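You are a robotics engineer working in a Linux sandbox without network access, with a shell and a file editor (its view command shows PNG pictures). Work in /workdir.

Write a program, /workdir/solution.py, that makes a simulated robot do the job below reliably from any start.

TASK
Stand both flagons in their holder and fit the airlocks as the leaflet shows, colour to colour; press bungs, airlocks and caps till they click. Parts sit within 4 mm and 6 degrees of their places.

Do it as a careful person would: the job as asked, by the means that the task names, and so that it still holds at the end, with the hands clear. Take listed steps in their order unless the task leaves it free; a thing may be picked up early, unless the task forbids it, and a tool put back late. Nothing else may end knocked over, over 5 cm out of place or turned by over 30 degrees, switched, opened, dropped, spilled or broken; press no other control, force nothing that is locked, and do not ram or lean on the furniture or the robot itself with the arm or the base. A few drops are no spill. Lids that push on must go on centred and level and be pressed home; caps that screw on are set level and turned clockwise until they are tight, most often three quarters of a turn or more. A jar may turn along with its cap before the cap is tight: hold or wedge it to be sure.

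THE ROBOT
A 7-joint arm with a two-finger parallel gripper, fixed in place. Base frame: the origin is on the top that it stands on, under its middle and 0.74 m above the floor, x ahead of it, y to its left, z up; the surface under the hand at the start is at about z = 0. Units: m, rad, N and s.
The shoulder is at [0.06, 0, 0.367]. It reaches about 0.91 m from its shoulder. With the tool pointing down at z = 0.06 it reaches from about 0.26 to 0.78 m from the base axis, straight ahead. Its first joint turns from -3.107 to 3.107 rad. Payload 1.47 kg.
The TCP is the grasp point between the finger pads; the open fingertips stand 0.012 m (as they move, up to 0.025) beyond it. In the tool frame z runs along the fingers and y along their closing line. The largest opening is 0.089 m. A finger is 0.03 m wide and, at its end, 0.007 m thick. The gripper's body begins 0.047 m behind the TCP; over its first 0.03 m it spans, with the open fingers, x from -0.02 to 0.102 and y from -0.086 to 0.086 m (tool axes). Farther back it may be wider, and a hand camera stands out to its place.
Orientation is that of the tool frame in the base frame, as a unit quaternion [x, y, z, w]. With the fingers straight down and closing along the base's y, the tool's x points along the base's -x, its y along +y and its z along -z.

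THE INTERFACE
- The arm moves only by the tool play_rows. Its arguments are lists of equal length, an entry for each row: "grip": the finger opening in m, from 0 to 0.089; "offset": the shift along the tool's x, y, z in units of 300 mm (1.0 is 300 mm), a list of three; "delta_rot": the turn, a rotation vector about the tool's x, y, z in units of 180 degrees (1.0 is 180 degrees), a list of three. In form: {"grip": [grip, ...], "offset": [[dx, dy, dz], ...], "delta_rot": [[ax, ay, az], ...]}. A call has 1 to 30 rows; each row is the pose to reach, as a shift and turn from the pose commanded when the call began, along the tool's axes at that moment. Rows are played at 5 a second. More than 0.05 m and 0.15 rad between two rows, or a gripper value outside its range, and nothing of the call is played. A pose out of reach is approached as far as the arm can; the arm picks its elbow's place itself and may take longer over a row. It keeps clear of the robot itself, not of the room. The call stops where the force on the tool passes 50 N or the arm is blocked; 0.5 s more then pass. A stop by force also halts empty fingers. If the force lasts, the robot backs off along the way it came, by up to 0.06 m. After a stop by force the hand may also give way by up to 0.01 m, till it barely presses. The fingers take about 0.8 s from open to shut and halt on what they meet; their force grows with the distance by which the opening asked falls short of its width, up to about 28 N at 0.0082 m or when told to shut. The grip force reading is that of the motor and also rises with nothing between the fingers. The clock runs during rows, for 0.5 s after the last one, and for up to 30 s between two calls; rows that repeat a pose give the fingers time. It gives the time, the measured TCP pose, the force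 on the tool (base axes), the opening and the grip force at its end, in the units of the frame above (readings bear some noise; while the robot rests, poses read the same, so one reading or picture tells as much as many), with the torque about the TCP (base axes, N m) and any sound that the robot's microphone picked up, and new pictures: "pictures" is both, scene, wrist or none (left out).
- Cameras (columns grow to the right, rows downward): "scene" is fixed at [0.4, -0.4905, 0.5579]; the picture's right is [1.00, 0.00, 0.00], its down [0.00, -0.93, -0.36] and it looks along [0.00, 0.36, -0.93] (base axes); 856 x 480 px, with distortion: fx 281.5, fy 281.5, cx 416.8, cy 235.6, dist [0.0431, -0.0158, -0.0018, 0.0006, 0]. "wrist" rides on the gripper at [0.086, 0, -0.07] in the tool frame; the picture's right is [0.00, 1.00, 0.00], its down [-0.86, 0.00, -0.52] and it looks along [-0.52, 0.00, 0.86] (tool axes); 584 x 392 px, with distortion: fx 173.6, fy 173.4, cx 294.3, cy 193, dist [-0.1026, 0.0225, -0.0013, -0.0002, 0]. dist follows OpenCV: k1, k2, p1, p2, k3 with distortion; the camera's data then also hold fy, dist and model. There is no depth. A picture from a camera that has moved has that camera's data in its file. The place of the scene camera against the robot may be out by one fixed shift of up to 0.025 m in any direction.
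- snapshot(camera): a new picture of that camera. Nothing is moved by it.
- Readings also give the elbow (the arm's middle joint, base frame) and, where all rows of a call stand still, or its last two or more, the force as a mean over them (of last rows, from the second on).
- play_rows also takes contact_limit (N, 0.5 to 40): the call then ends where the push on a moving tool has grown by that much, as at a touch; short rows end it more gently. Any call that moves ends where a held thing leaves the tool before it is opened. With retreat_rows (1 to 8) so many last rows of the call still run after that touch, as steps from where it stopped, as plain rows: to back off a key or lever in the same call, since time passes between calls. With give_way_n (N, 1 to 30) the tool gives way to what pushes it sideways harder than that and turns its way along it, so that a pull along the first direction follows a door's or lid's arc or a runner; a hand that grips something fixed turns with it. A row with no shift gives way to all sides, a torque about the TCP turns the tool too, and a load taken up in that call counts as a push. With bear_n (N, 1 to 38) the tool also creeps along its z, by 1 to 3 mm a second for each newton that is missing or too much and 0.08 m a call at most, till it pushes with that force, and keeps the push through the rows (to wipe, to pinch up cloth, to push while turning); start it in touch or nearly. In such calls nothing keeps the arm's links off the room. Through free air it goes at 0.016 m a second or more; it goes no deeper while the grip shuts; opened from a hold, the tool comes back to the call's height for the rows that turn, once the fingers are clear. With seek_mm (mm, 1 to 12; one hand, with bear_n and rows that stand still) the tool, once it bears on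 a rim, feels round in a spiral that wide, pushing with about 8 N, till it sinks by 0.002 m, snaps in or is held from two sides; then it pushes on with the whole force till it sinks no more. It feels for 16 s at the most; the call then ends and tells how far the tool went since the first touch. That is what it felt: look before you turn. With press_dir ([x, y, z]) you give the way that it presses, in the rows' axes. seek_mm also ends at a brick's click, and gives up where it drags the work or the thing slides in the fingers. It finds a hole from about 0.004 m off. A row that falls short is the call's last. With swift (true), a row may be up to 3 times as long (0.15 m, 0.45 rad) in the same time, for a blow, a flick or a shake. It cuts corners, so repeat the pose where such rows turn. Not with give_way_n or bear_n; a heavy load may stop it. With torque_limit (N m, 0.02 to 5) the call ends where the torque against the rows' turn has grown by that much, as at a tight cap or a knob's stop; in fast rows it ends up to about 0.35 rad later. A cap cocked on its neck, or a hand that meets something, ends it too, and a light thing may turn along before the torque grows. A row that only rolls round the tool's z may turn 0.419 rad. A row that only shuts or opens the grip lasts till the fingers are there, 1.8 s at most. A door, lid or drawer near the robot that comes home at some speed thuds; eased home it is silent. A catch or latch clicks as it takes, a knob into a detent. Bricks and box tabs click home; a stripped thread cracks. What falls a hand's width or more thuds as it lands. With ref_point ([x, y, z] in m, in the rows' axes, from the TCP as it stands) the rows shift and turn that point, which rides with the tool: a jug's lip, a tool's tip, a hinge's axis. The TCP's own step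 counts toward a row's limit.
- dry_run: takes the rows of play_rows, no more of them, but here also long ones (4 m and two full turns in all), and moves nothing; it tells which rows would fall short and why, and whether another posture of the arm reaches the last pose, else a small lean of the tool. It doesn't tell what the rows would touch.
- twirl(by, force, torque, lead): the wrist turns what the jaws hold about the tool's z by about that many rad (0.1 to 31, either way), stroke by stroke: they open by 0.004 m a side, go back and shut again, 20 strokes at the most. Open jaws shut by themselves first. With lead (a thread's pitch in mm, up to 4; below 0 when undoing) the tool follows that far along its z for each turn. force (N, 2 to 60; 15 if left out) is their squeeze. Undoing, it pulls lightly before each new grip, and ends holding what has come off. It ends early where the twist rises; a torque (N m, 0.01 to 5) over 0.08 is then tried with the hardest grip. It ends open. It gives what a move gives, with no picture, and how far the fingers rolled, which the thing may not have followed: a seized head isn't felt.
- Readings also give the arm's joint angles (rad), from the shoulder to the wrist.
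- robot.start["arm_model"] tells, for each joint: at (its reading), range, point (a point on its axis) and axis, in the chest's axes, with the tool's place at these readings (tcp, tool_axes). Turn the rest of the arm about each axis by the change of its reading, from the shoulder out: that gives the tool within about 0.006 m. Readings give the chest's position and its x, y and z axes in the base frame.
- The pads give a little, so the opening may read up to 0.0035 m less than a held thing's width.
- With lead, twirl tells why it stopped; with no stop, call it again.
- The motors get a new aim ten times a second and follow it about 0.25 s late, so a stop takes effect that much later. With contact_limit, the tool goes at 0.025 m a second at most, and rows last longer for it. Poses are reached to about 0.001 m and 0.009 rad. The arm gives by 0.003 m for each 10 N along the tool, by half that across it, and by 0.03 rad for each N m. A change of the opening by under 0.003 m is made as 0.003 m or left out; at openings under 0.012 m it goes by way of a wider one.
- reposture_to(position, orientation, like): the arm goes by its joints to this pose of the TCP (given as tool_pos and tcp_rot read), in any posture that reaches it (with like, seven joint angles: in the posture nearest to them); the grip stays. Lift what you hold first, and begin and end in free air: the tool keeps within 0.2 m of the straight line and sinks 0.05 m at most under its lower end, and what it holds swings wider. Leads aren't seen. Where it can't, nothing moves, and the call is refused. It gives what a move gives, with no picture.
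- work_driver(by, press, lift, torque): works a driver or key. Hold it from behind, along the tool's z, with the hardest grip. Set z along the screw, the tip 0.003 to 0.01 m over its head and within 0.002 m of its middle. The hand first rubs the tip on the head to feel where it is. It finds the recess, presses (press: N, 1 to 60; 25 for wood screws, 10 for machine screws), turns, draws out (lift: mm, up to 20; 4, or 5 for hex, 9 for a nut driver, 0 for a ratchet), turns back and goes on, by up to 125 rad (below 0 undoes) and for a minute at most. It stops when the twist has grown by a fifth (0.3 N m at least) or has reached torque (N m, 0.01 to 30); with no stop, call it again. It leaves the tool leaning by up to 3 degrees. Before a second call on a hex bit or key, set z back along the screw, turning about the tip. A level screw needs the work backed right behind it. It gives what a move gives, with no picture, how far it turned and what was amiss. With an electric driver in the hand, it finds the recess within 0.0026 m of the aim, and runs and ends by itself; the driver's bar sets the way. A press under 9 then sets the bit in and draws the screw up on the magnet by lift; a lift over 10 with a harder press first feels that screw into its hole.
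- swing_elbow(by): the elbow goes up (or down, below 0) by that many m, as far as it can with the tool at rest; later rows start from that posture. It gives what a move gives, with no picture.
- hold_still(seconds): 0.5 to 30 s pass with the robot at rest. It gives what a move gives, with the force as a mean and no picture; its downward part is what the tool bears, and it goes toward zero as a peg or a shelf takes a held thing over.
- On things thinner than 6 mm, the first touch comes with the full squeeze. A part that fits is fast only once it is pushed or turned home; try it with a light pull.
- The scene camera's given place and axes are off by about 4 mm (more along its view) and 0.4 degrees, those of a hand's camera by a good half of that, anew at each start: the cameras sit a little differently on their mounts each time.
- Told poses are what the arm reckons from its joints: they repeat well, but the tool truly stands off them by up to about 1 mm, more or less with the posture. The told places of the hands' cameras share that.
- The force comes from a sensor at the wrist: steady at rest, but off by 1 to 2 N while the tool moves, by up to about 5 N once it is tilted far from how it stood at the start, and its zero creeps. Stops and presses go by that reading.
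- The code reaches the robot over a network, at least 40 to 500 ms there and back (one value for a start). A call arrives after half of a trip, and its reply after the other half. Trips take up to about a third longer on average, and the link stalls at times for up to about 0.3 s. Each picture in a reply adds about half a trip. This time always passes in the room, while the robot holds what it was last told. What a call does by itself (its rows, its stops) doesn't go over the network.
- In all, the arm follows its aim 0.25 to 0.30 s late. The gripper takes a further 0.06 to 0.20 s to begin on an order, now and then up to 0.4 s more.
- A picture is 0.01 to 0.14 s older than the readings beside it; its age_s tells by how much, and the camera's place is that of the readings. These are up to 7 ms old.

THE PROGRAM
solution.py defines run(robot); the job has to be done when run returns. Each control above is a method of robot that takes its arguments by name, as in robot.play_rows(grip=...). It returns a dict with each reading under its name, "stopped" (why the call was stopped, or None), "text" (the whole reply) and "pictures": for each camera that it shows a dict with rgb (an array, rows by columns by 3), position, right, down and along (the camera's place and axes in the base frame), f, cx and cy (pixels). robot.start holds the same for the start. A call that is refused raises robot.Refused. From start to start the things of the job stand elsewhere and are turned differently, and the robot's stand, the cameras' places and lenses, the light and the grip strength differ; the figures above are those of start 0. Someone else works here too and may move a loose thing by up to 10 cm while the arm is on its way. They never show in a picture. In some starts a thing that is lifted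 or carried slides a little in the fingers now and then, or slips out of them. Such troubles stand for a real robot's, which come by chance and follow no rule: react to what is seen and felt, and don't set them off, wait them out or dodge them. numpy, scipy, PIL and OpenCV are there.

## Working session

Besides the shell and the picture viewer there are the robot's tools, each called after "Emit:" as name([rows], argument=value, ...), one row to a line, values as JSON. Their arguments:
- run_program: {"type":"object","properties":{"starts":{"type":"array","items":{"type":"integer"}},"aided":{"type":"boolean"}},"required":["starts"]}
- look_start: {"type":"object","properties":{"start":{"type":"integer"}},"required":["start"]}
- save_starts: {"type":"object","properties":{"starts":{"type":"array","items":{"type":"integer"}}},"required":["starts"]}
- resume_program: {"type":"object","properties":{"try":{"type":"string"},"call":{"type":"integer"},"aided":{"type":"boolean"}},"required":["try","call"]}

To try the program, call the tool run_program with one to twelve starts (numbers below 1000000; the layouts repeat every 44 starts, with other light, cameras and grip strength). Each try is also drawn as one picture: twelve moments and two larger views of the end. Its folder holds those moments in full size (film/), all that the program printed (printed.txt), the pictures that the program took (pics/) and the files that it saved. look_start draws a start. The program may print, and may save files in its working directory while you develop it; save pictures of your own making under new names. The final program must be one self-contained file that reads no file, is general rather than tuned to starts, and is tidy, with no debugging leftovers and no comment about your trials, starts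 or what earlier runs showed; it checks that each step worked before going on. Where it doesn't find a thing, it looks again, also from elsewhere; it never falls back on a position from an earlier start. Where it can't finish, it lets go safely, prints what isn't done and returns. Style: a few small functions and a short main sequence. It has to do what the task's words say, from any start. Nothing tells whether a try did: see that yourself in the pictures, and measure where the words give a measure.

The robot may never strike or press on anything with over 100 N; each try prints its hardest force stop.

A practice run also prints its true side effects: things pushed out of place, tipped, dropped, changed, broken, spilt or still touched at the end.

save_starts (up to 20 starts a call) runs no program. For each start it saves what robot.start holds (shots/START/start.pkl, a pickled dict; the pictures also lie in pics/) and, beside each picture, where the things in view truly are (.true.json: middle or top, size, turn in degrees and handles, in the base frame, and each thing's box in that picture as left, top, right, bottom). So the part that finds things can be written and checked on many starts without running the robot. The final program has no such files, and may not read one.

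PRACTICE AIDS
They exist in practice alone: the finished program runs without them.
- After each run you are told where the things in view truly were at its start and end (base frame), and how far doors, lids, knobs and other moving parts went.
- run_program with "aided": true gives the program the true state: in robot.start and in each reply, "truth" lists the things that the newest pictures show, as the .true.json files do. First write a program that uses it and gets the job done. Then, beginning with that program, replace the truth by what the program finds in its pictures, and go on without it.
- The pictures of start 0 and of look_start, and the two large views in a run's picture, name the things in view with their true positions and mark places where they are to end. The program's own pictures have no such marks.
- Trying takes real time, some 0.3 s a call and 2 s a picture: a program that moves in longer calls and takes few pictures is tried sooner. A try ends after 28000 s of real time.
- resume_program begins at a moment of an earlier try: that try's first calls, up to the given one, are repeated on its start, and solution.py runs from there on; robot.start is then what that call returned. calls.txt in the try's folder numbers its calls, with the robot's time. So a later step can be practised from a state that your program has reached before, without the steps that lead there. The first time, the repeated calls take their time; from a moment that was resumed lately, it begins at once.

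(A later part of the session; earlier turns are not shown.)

Emit:
run_program(starts=[75006,676985,572898,970848,787548,112904,363132,405566,545915,268098,891313,955808])

```text
start 75006: the program ran to its end; ended at 800 s after 373 calls; force stops 0; side effects: none; picture: runs/044_start75006/film.png
truly, at the start (base frame, m): flower brew flagon middle [0.231, -0.194, 0.068], turned -57.0 degrees; airlock bell middle [0.538, -0.079, 0.016], turned 67.0 degrees; root brew flagon middle [0.663, -0.299, 0.068], turned -124.0 degrees; airlock bell middle [0.402, -0.013, 0.016], turned -94.0 degrees; yellow bung middle [0.491, -0.445, 0.014], turned 133.0 degrees; yellow airlock middle [0.316, -0.131, 0.017], turned 142.0 degrees; yellow airlock cap middle [0.633, -0.449, 0.006], turned -118.0 degrees; red bung middle [0.288, 0.004, 0.014], turned 88.0 degrees; red airlock middle [0.49, -0.277, 0.049], turned -10.0 degrees; red airlock cap middle [0.474, -0.115, 0.006], turned 150.0 degrees; airlock block middle [0.349, -0.302, 0.017], turned 135.0 degrees; airlock leaflet middle [0.296, -0.52, 0.133], turned 136.0 degrees
truly, at the end (base frame, m): flower brew flagon middle [0.482, -0.257, 0.08], turned -87.0 degrees; airlock bell middle [0.481, -0.258, 0.196], turned 65.0 degrees; root brew flagon middle [0.392, -0.17, 0.08], turned -177.0 degrees; airlock bell middle [0.391, -0.17, 0.196], turned -156.0 degrees; yellow bung middle [0.482, -0.257, 0.147], turned 150.0 degrees; yellow airlock middle [0.482, -0.257, 0.177], turned 27.0 degrees; yellow airlock cap middle [0.482, -0.257, 0.212], turned -156.0 degrees; red bung middle [0.392, -0.17, 0.147], turned 90.0 degrees; red airlock middle [0.392, -0.17, 0.177], turned 3.0 degrees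; red airlock cap middle [0.392, -0.17, 0.212], turned 113.0 degrees; airlock block middle [0.349, -0.302, 0.017], turned 135.0 degrees; airlock leaflet middle [0.296, -0.52, 0.133], turned 136.0 degrees
Both flagons stand in the holder with their airlocks fitted.

start 676985: the program ran to its end; ended at 651 s after 324 calls; force stops 0; side effects: none; picture: runs/044_start676985/film.png
truly, at the start (base frame, m): flower brew flagon middle [0.326, 0.065, 0.068], turned -130.0 degrees; airlock bell middle [0.65, -0.234, 0.016], turned -179.0 degrees; root brew flagon middle [0.564, -0.448, 0.068], turned 35.0 degrees; airlock bell middle [0.467, -0.086, 0.016], turned 64.0 degrees; yellow bung middle [0.62, -0.165, 0.014], turned -82.0 degrees; yellow airlock middle [0.515, -0.363, 0.017], turned -179.0 degrees; yellow airlock cap middle [0.508, -0.157, 0.006], turned 74.0 degrees; red bung middle [0.543, -0.044, 0.014], turned -126.0 degrees; red airlock middle [0.419, -0.458, 0.017], turned 25.0 degrees; red airlock cap middle [0.262, -0.244, 0.006], turned -139.0 degrees; airlock leaflet middle [0.184, -0.432, 0.133], turned 134.0 degrees; airlock block middle [0.349, -0.302, 0.017], turned 135.0 degrees
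truly, at the end (base frame, m): flower brew flagon middle [0.482, -0.257, 0.08], turned 162.0 degrees; airlock bell middle [0.482, -0.259, 0.196], turned 147.0 degrees; root brew flagon middle [0.394, -0.169, 0.08], turned 102.0 degrees; airlock bell middle [0.395, -0.169, 0.196], turned 72.0 degrees; yellow bung middle [0.482, -0.257, 0.147], turned -83.0 degrees; yellow airlock middle [0.482, -0.257, 0.177], turned -105.0 degrees; yellow airlock cap middle [0.482, -0.257, 0.212], turned 74.0 degrees; red bung middle [0.394, -0.169, 0.147], turned -118.0 degrees; red airlock middle [0.394, -0.169, 0.177], turned 75.0 degrees; red airlock cap middle [0.394, -0.169, 0.212], turned -154.0 degrees; airlock block middle [0.349, -0.302, 0.017], turned 135.0 degrees; airlock leaflet middle [0.184, -0.432, 0.133], turned 134.0 degrees
Both flagons stand in the holder with their airlocks fitted.

start 572898: the program ran to its end; ended at 1032 s after 476 calls; force stops 0; side effects: none; picture: runs/044_start572898/film.png
truly, at the start (base frame, m): flower brew flagon middle [0.396, -0.042, 0.068], turned -3.0 degrees; airlock bell middle [0.587, -0.504, 0.016], turned 73.0 degrees; root brew flagon middle [0.379, -0.515, 0.068], turned 127.0 degrees; airlock bell middle [0.101, -0.296, 0.016], turned 148.0 degrees; yellow bung middle [0.571, -0.331, 0.014], turned -163.0 degrees; yellow airlock middle [0.502, -0.445, 0.017], turned -75.0 degrees; yellow airlock cap middle [0.503, -0.279, 0.006], turned -59.0 degrees; red bung middle [0.184, -0.243, 0.014], turned -29.0 degrees; red airlock middle [0.519, -0.334, 0.017], turned -41.0 degrees; red airlock cap middle [0.49, -0.141, 0.006], turned -168.0 degrees; airlock block middle [0.278, -0.373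, 0.017], turned 135.0 degrees
truly, at the end (base frame, m): flower brew flagon middle [0.41, -0.328, 0.08], turned -19.0 degrees; airlock bell middle [0.325, -0.239, 0.196], turned -116.0 degrees; root brew flagon middle [0.322, -0.24, 0.08], turned -161.0 degrees; airlock bell middle [0.412, -0.329, 0.196], turned 150.0 degrees; yellow bung middle [0.41, -0.328, 0.147], turned 162.0 degrees; yellow airlock middle [0.41, -0.328, 0.177], turned -118.0 degrees; yellow airlock cap middle [0.41, -0.328, 0.212], turned -81.0 degrees; red bung middle [0.322, -0.24, 0.147], turned -46.0 degrees; red airlock middle [0.322, -0.24, 0.177], turned -56.0 degrees; red airlock cap middle [0.322, -0.24, 0.212], turned 124.0 degrees; airlock block middle [0.278, -0.373, 0.017], turned 135.0 degrees; airlock leaflet middle [0.12, -0.518, 0.133], turned 135.0 degrees
Setback: the red flagon is not where it was.
Setback: the fingers met something by the red airlock.
Setback: the fingers did not close on the red bell.
Setback: the fingers did not close on the red bell.
Setback: the red bell does not sit in its place.
Both flagons stand in the holder with their airlocks fitted.

start 970848: the program ran to its end; ended at 704 s after 352 calls; force stops 0; side effects: none; picture: runs/044_start970848/film.png
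truly, at the start (base frame, m): flower brew flagon middle [0.302, -0.403, 0.068], turned 60.0 degrees; airlock bell middle [-0.033, -0.649, 0.016], turned 157.0 degrees; root brew flagon middle [0.298, -0.688, 0.068], turned -4.0 degrees; airlock bell middle [0.052, -0.361, 0.016], turned -154.0 degrees; yellow bung middle [0.046, -0.572, 0.014], turned 111.0 degrees; yellow airlock middle [0.157, -0.641, 0.017], turned -130.0 degrees; yellow airlock cap middle [0.047, -0.685, 0.006], turned 55.0 degrees; red bung middle [0.323, -0.487, 0.014], turned 86.0 degrees; red airlock middle [0.122, -0.756, 0.017], turned -71.0 degrees; red airlock cap middle [0.06, -0.254, 0.006], turned 53.0 degrees
truly, at the end (base frame, m): flower brew flagon middle [0.157, -0.522, 0.08], turned 53.0 degrees; root brew flagon middle [0.157, -0.398, 0.08], turned -64.0 degrees; yellow bung middle [0.157, -0.522, 0.147], turned 103.0 degrees; yellow airlock middle [0.157, -0.522, 0.177], turned -75.0 degrees; yellow airlock cap middle [0.157, -0.522, 0.212], turned 55.0 degrees; red bung middle [0.157, -0.398, 0.147], turned 43.0 degrees; red airlock middle [0.157, -0.398, 0.177], turned -164.0 degrees; red airlock cap middle [0.157, -0.398, 0.212], turned 108.0 degrees; airlock block middle [0.033, -0.46, 0.017], turned 90.0 degrees; airlock leaflet middle [-0.165, -0.4, 0.133], turned 95.0 degrees
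Both flagons stand in the holder with their airlocks fitted.

start 787548: the program ran to its end; ended at 654 s after 344 calls; force stops 0; side effects: none; picture: runs/044_start787548/film.png
truly, at the start (base frame, m): flower brew flagon middle [0.476, -0.115, 0.068], turned 146.0 degrees; airlock bell middle [0.648, -0.141, 0.016], turned 18.0 degrees; root brew flagon middle [0.63, -0.403, 0.068], turned -58.0 degrees; airlock bell middle [0.201, -0.174, 0.016], turned -153.0 degrees; yellow bung middle [0.646, -0.2, 0.014], turned -121.0 degrees; yellow airlock middle [0.345, -0.108, 0.017], turned 98.0 degrees; yellow airlock cap middle [0.721, -0.162, 0.006], turned 93.0 degrees; red bung middle [0.283, -0.181, 0.014], turned 165.0 degrees; red airlock middle [0.23, -0.448, 0.017], turned -108.0 degrees; red airlock cap middle [0.257, -0.279, 0.006], turned 76.0 degrees; airlock block middle [0.46, -0.367, 0.017], turned -180.0 degrees; airlock leaflet middle [0.359, -0.576, 0.133], turned -178.0 degrees
truly, at the end (base frame, m): flower brew flagon middle [0.522, -0.241, 0.08], turned 139.0 degrees; airlock bell middle [0.522, -0.241, 0.196], turned 29.0 degrees; root brew flagon middle [0.399, -0.242, 0.08], turned -133.0 degrees; airlock bell middle [0.4, -0.243, 0.196], turned -91.0 degrees; yellow bung middle [0.522, -0.241, 0.147], turned -158.0 degrees; yellow airlock middle [0.522, -0.241, 0.177], turned -104.0 degrees; yellow airlock cap middle [0.522, -0.241, 0.212], turned 40.0 degrees; red bung middle [0.399, -0.242, 0.147], turned -174.0 degrees; red airlock middle [0.399, -0.242, 0.177], turned -131.0 degrees; red airlock cap middle [0.399, -0.242, 0.212], turned 132.0 degrees; airlock block middle [0.46, -0.367, 0.017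], turned -180.0 degrees; airlock leaflet middle [0.359, -0.576, 0.133], turned -178.0 degrees
Both flagons stand in the holder with their airlocks fitted.

start 112904: the program ran to its end; ended at 1302 s after 588 calls; force stops 0; side effects: none; picture: runs/044_start112904/film.png
truly, at the start (base frame, m): flower brew flagon middle [0.085, -0.208, 0.068], turned 80.0 degrees; airlock bell middle [0.378, -0.687, 0.016], turned 60.0 degrees; root brew flagon middle [0.366, -0.392, 0.068], turned 82.0 degrees; airlock bell middle [0.174, -0.023, 0.016], turned -180.0 degrees; yellow bung middle [0.107, -0.585, 0.014], turned 141.0 degrees; yellow airlock middle [0.305, -0.183, 0.017], turned -81.0 degrees; yellow airlock cap middle [0.262, -0.657, 0.006], turned -21.0 degrees; red bung middle [0.353, -0.517, 0.014], turned -120.0 degrees; red airlock middle [0.267, -0.652, 0.028], turned -95.0 degrees; red airlock cap middle [0.381, -0.242, 0.006], turned -62.0 degrees; airlock leaflet middle [-0.126, -0.414, 0.133], turned 90.0 degrees; airlock block middle [0.083, -0.41, 0.017], turned 90.0 degrees
truly, at the end (base frame, m): flower brew flagon middle [0.208, -0.472, 0.08], turned 155.0 degrees; airlock bell middle [0.539, -0.663, 0.011], turned -126.0 degrees; root brew flagon middle [0.209, -0.348, 0.08], turned 52.0 degrees; yellow bung middle [0.208, -0.472, 0.147], turned 133.0 degrees; yellow airlock middle [0.208, -0.472, 0.177], turned 142.0 degrees; yellow airlock cap middle [0.262, -0.657, 0.006], turned -21.0 degrees; red bung middle [0.209, -0.348, 0.147], turned -82.0 degrees; red airlock middle [0.209, -0.348, 0.177], turned -147.0 degrees; red airlock cap middle [0.381, -0.242, 0.006], turned -62.0 degrees; leaf blotter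 middle [0.164, -0.794, 0.016], turned 180.0 degrees; short slatted rest middle [0.163, -0.835, 0.007], turned 90.0 degrees; corrugated card middle [0.163, -0.878, 0.016], turned 180.0 degrees; wing nut middle [0.108, -1.005, 0.009], turned 105.0 degrees; press base middle [0.218, -1.05, 0.027], turned 90.0 degrees; leaf press leaflet middle [-0.121, -1.08, 0.133], turned 90.0 degrees; airlock block middle [0.083, -0.41, 0.017], turned 90.0 degrees
Setback: the yellow airlock is not where it was.
Setback: the arm was stopped on its way (the held thing left the tool; the commanded pose is now the measured one).
Setback: there is no room to take the yellow bell.
Setback: the yellow bell is not in sight.
Setback: the yellow bell is not in sight.
Setback: the yellow bell is not in sight.
Setback: the yellow bell is not in sight.
Setback: the fingers did not close on the yellow bell.
Setback: the fingers met something by the yellow bell.
Stopped after too many setbacks. Not done: yellow bell, red bell, yellow cap, red cap

start 363132: the program ran to its end; ended at 648 s after 338 calls; force stops 0; side effects: none; picture: runs/044_start363132/film.png
truly, at the start (base frame, m): flower brew flagon middle [0.085, -0.208, 0.068], turned 80.0 degrees; airlock bell middle [0.378, -0.687, 0.016], turned 60.0 degrees; root brew flagon middle [0.366, -0.392, 0.068], turned 82.0 degrees; airlock bell middle [0.174, -0.023, 0.016], turned -180.0 degrees; yellow bung middle [0.107, -0.585, 0.014], turned 141.0 degrees; yellow airlock middle [0.305, -0.183, 0.017], turned -81.0 degrees; yellow airlock cap middle [0.262, -0.657, 0.006], turned -21.0 degrees; red bung middle [0.353, -0.517, 0.014], turned -120.0 degrees; red airlock middle [0.267, -0.652, 0.028],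 turned -95.0 degrees; red airlock cap middle [0.381, -0.242, 0.006], turned -62.0 degrees; airlock block middle [0.083, -0.41, 0.017], turned 90.0 degrees; airlock leaflet middle [-0.126, -0.414, 0.133], turned 90.0 degrees
truly, at the end (base frame, m): flower brew flagon middle [0.209, -0.471, 0.08], turned 125.0 degrees; root brew flagon middle [0.209, -0.348, 0.08], turned 51.0 degrees; yellow bung middle [0.209, -0.471, 0.147], turned 138.0 degrees; yellow airlock cap middle [0.209, -0.471, 0.212], turned -61.0 degrees; red bung middle [0.209, -0.348, 0.147], turned -173.0 degrees; red airlock middle [0.209, -0.348, 0.177], turned -149.0 degrees; red airlock cap middle [0.209, -0.348, 0.212], turned -115.0 degrees; airlock block middle [0.083, -0.41, 0.017], turned 90.0 degrees; airlock leaflet middle [-0.126, -0.414, 0.133], turned 90.0 degrees
Setback: the yellow flagon is not where it was.
Both flagons stand in the holder with their airlocks fitted.

start 405566: the program ran to its end; ended at 685 s after 379 calls; force stops 0; side effects: none; picture: runs/044_start405566/film.png
truly, at the start (base frame, m): flower brew flagon middle [0.396, -0.042, 0.068], turned -3.0 degrees; airlock bell middle [0.587, -0.504, 0.016], turned 73.0 degrees; root brew flagon middle [0.379, -0.515, 0.068], turned 127.0 degrees; airlock bell middle [0.101, -0.296, 0.016], turned 148.0 degrees; yellow bung middle [0.571, -0.331, 0.014], turned -163.0 degrees; yellow airlock middle [0.502, -0.445, 0.017], turned -75.0 degrees; yellow airlock cap middle [0.503, -0.279, 0.006], turned -59.0 degrees; red bung middle [0.184, -0.243, 0.014], turned -29.0 degrees; red airlock middle [0.519, -0.334, 0.017], turned -41.0 degrees; red airlock cap middle [0.49, -0.141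, 0.006], turned -168.0 degrees
truly, at the end (base frame, m): flower brew flagon middle [0.41, -0.329, 0.08], turned -19.0 degrees; root brew flagon middle [0.322, -0.241, 0.08], turned 97.0 degrees; yellow bung middle [0.41, -0.329, 0.147], turned 161.0 degrees; yellow airlock middle [0.41, -0.329, 0.177], turned -169.0 degrees; yellow airlock cap middle [0.41, -0.329, 0.212], turned -80.0 degrees; red bung middle [0.322, -0.241, 0.147], turned -44.0 degrees; red airlock middle [0.322, -0.241, 0.177], turned -67.0 degrees; red airlock cap middle [0.322, -0.241, 0.212], turned 132.0 degrees; airlock block middle [0.278, -0.373, 0.017], turned 135.0 degrees; airlock leaflet middle [0.12, -0.518, 0.133], turned 135.0 degrees
Setback: the fingers met something by the red airlock.
Setback: the fingers met something by the red airlock.
Both flagons stand in the holder with their airlocks fitted.

start 545915: the program ran to its end; ended at 984 s after 431 calls; force stops 0; side effects: none; picture: runs/044_start545915/film.png
truly, at the start (base frame, m): flower brew flagon middle [0.428, -0.003, 0.068], turned 52.0 degrees; airlock bell middle [0.389, -0.319, 0.016], turned 139.0 degrees; root brew flagon middle [0.507, -0.39, 0.068], turned -59.0 degrees; airlock bell middle [0.332, 0.077, 0.016], turned 116.0 degrees; yellow bung middle [0.672, -0.185, 0.014], turned 89.0 degrees; yellow airlock middle [0.342, -0.149, 0.049], turned 49.0 degrees; yellow airlock cap middle [0.388, -0.418, 0.006], turned -116.0 degrees; red bung middle [0.212, -0.159, 0.014], turned -42.0 degrees; red airlock middle [0.275, -0.194, 0.051], turned 86.0 degrees; red airlock cap middle [0.496, -0.111, 0.006], turned -43.0 degrees; airlock block middle [0.294, -0.227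, 0.017], turned 120.0 degrees
truly, at the end (base frame, m): flower brew flagon middle [0.445, -0.221, 0.08], turned 44.0 degrees; airlock bell middle [0.358, -0.136, 0.196], turned 119.0 degrees; root brew flagon middle [0.358, -0.136, 0.08], turned -96.0 degrees; yellow bung middle [0.445, -0.221, 0.147], turned 44.0 degrees; yellow airlock middle [0.445, -0.221, 0.177], turned 120.0 degrees; yellow airlock cap middle [0.445, -0.221, 0.212], turned -63.0 degrees; red bung middle [0.358, -0.136, 0.147], turned 88.0 degrees; red airlock middle [0.358, -0.136, 0.177], turned 123.0 degrees; red airlock cap middle [0.358, -0.136, 0.212], turned -71.0 degrees; airlock block middle [0.294, -0.226, 0.017], turned 120.0 degrees; airlock leaflet middle [0.136, -0.387, 0.133], turned 137.0 degrees
Setback: the fingers did not close on the red bung.
Setback: the fingers did not close on the red bung.
Setback: the red cap is not where it was.
Both flagons stand in the holder with their airlocks fitted.

start 268098: the program ran to its end; ended at 603 s after 321 calls; force stops 0; side effects: none; picture: runs/044_start268098/film.png
truly, at the start (base frame, m): flower brew flagon middle [0.257, -0.181, 0.068], turned 157.0 degrees; airlock bell middle [0.294, -0.607, 0.016], turned -6.0 degrees; root brew flagon middle [0.187, -0.693, 0.068], turned -71.0 degrees; airlock bell middle [0.143, -0.385, 0.016], turned 64.0 degrees; yellow bung middle [0.099, -0.7, 0.014], turned -6.0 degrees; yellow airlock middle [0.155, -0.213, 0.017], turned -90.0 degrees; yellow airlock cap middle [0.02, -0.408, 0.006], turned 10.0 degrees; red bung middle [0.097, -0.23, 0.014], turned 100.0 degrees; red airlock middle [0.334, -0.427, 0.017], turned 149.0 degrees; red airlock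 cap middle [0.172, -0.581, 0.006], turned -175.0 degrees; airlock block middle [0.083, -0.41, 0.017], turned 90.0 degrees; airlock leaflet middle [-0.129, -0.404, 0.133], turned 91.0 degrees
truly, at the end (base frame, m): flower brew flagon middle [0.209, -0.471, 0.08], turned 81.0 degrees; airlock bell middle [0.209, -0.472, 0.196], turned 22.0 degrees; root brew flagon middle [0.208, -0.348, 0.08], turned -4.0 degrees; airlock bell middle [0.209, -0.346, 0.196], turned 65.0 degrees; yellow bung middle [0.209, -0.471, 0.147], turned -45.0 degrees; yellow airlock middle [0.209, -0.471, 0.177], turned -54.0 degrees; yellow airlock cap middle [0.209, -0.471, 0.212], turned 11.0 degrees; red bung middle [0.208, -0.348, 0.147], turned 83.0 degrees; red airlock middle [0.208, -0.348, 0.177], turned 178.0 degrees; red airlock cap middle [0.208, -0.348, 0.212], turned -146.0 degrees; airlock block middle [0.083, -0.41, 0.017], turned 90.0 degrees; airlock leaflet middle [-0.129, -0.404, 0.133], turned 91.0 degrees
Both flagons stand in the holder with their airlocks fitted.

start 891313: the program ran to its end; ended at 816 s after 365 calls; force stops 0; side effects: none; picture: runs/044_start891313/film.png
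truly, at the start (base frame, m): flower brew flagon middle [0.252, -0.097, 0.068], turned -172.0 degrees; airlock bell middle [0.539, 0.185, 0.016], turned 168.0 degrees; root brew flagon middle [0.678, -0.031, 0.068], turned -59.0 degrees; airlock bell middle [0.341, 0.276, 0.016], turned 88.0 degrees; yellow bung middle [0.627, 0.123, 0.014], turned 92.0 degrees; yellow airlock middle [0.202, 0.161, 0.017], turned 15.0 degrees; yellow airlock cap middle [0.604, 0.226, 0.006], turned 7.0 degrees; red bung middle [0.4, 0.156, 0.014], turned -63.0 degrees; red airlock middle [0.619, -0.029, 0.017], turned -3.0 degrees; red airlock cap middle [0.237, -0.002, 0.006], turned -63.0 degrees; airlock block middle [0.497, -0.049, 0.017], turned -170.0 degrees; airlock leaflet middle [0.52, -0.26, 0.133], turned 177.0 degrees
truly, at the end (base frame, m): flower brew flagon middle [0.523, 0.058, 0.08], turned 158.0 degrees; airlock bell middle [0.399, 0.058, 0.196], turned 105.0 degrees; root brew flagon middle [0.399, 0.057, 0.08], turned -105.0 degrees; airlock bell middle [0.523, 0.058, 0.196], turned 16.0 degrees; yellow bung middle [0.523, 0.058, 0.147], turned 60.0 degrees; yellow airlock middle [0.523, 0.058, 0.177], turned 135.0 degrees; yellow airlock cap middle [0.523, 0.058, 0.212], turned -46.0 degrees; red bung middle [0.399, 0.057, 0.147], turned -102.0 degrees; red airlock middle [0.399, 0.057, 0.177], turned 72.0 degrees; red airlock cap middle [0.399, 0.057, 0.212], turned -83.0 degrees; airlock block middle [0.497, -0.049, 0.017], turned -170.0 degrees; airlock leaflet middle [0.52, -0.26, 0.133], turned 177.0 degrees
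Both flagons stand in the holder with their airlocks fitted.

start 955808: the program ran to its end; ended at 845 s after 389 calls; force stops 0; side effects: none; picture: runs/044_start955808/film.png
truly, at the start (base frame, m): flower brew flagon middle [0.28, 0.226, 0.068], turned -105.0 degrees; airlock bell middle [0.166, 0.599, 0.016], turned -129.0 degrees; root brew flagon middle [0.076, 0.603, 0.068], turned -159.0 degrees; airlock bell middle [0.417, 0.326, 0.016], turned -75.0 degrees; yellow bung middle [0.156, 0.507, 0.014], turned -2.0 degrees; yellow airlock middle [0.426, 0.497, 0.017], turned -100.0 degrees; yellow airlock cap middle [0.285, 0.615, 0.006], turned 160.0 degrees; red bung middle [0.153, 0.238, 0.014], turned -132.0 degrees; red airlock middle [0.354, 0.425, 0.017], turned 171.0 degrees; red airlock cap middle [0.144, 0.355, 0.006], turned -135.0 degrees
truly, at the end (base frame, m): flower brew flagon middle [0.242, 0.522, 0.08], turned -128.0 degrees; airlock bell middle [0.241, 0.519, 0.196], turned -118.0 degrees; root brew flagon middle [0.241, 0.399, 0.08], turned -144.0 degrees; airlock bell middle [0.241, 0.399, 0.196], turned -35.0 degrees; yellow bung middle [0.242, 0.522, 0.147], turned -3.0 degrees; yellow airlock middle [0.242, 0.522, 0.177], turned -13.0 degrees; yellow airlock cap middle [0.242, 0.522, 0.212], turned 70.0 degrees; red bung middle [0.241, 0.399, 0.147], turned -71.0 degrees; red airlock middle [0.241, 0.399, 0.177], turned 180.0 degrees; red airlock cap middle [0.241, 0.399, 0.212], turned -143.0 degrees; airlock block middle [0.37, 0.523, 0.017], turned -78.0 degrees; airlock leaflet middle [0.579, 0.432, 0.133], turned -89.0 degrees
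Both flagons stand in the holder with their airlocks fitted.
```

```bash
cd /workdir; ls; cmp solution.py final_run44.py && echo same; ls -d */ | head -40
```

```text
build.sh
cal1.npy
e1.py
e2.py
e3.py
e4.py
e5.py
e6.py
ed.py
fake.py
final_run38.py
final_run44.py
fit.py
geo.py
kin.py
lib0.py
logs.py
mkres.py
model1.py
mont.py
old
pics
prog.py
runs
shots
show.py
sm.py
snaps.py
solution.py
src
src_bak7
src_bak8
start0
sv
sv.py
t10.py
t11.py
t12.py
t12b.py
t13.py
t14.py
t15.py
t16.py
t17.py
t18.py
t19.py
t20.py
t21.py
t22.py
t23.py
t24.py
t25.py
t26.py
t27.py
t3.py
t4.py
t5.py
t6.py
t7.py
t8.py
t9.py
t_bell.py
t_cal.py
t_close.py
t_dbg.py
t_exam.py
t_grip.py
t_hem.py
t_inv.py
t_leaf.py
t_load.py
t_maps.py
t_mem.py
t_mouth.py
t_nudge.py
t_plan.py
t_press.py
t_ring.py
t_stock.py
t_why.py
tr.sh
v
zoom.py
same
old/
pics/
runs/
shots/
src/
src_bak7/
src_bak8/
start0/
sv/
v/
```

```bash
cd /workdir; ls runs | tail -14; d=$(ls -d runs/044*112904*); echo $d; ls $d; cat $d/printed.txt; wc -l $d/calls.txt; ls $d/pics | wc -l
```

```text
043_start92461
043_start946323
044_start112904
044_start268098
044_start363132
044_start405566
044_start545915
044_start572898
044_start676985
044_start75006
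044_start787548
044_start891313
044_start955808
044_start970848
runs/044_start112904
calls.txt
film
film.png
pics
printed.txt
solution.py
Setback: the yellow airlock is not where it was.
Setback: the arm was stopped on its way (the held thing left the tool; the commanded pose is now the measured one).
Setback: there is no room to take the yellow bell.
Setback: the yellow bell is not in sight.
Setback: the yellow bell is not in sight.
Setback: the yellow bell is not in sight.
Setback: the yellow bell is not in sight.
Setback: the fingers did not close on the yellow bell.
Setback: the fingers met something by the yellow bell.
Stopped after too many setbacks. Not done: yellow bell, red bell, yellow cap, red cap
583 runs/044_start112904/calls.txt
292
```

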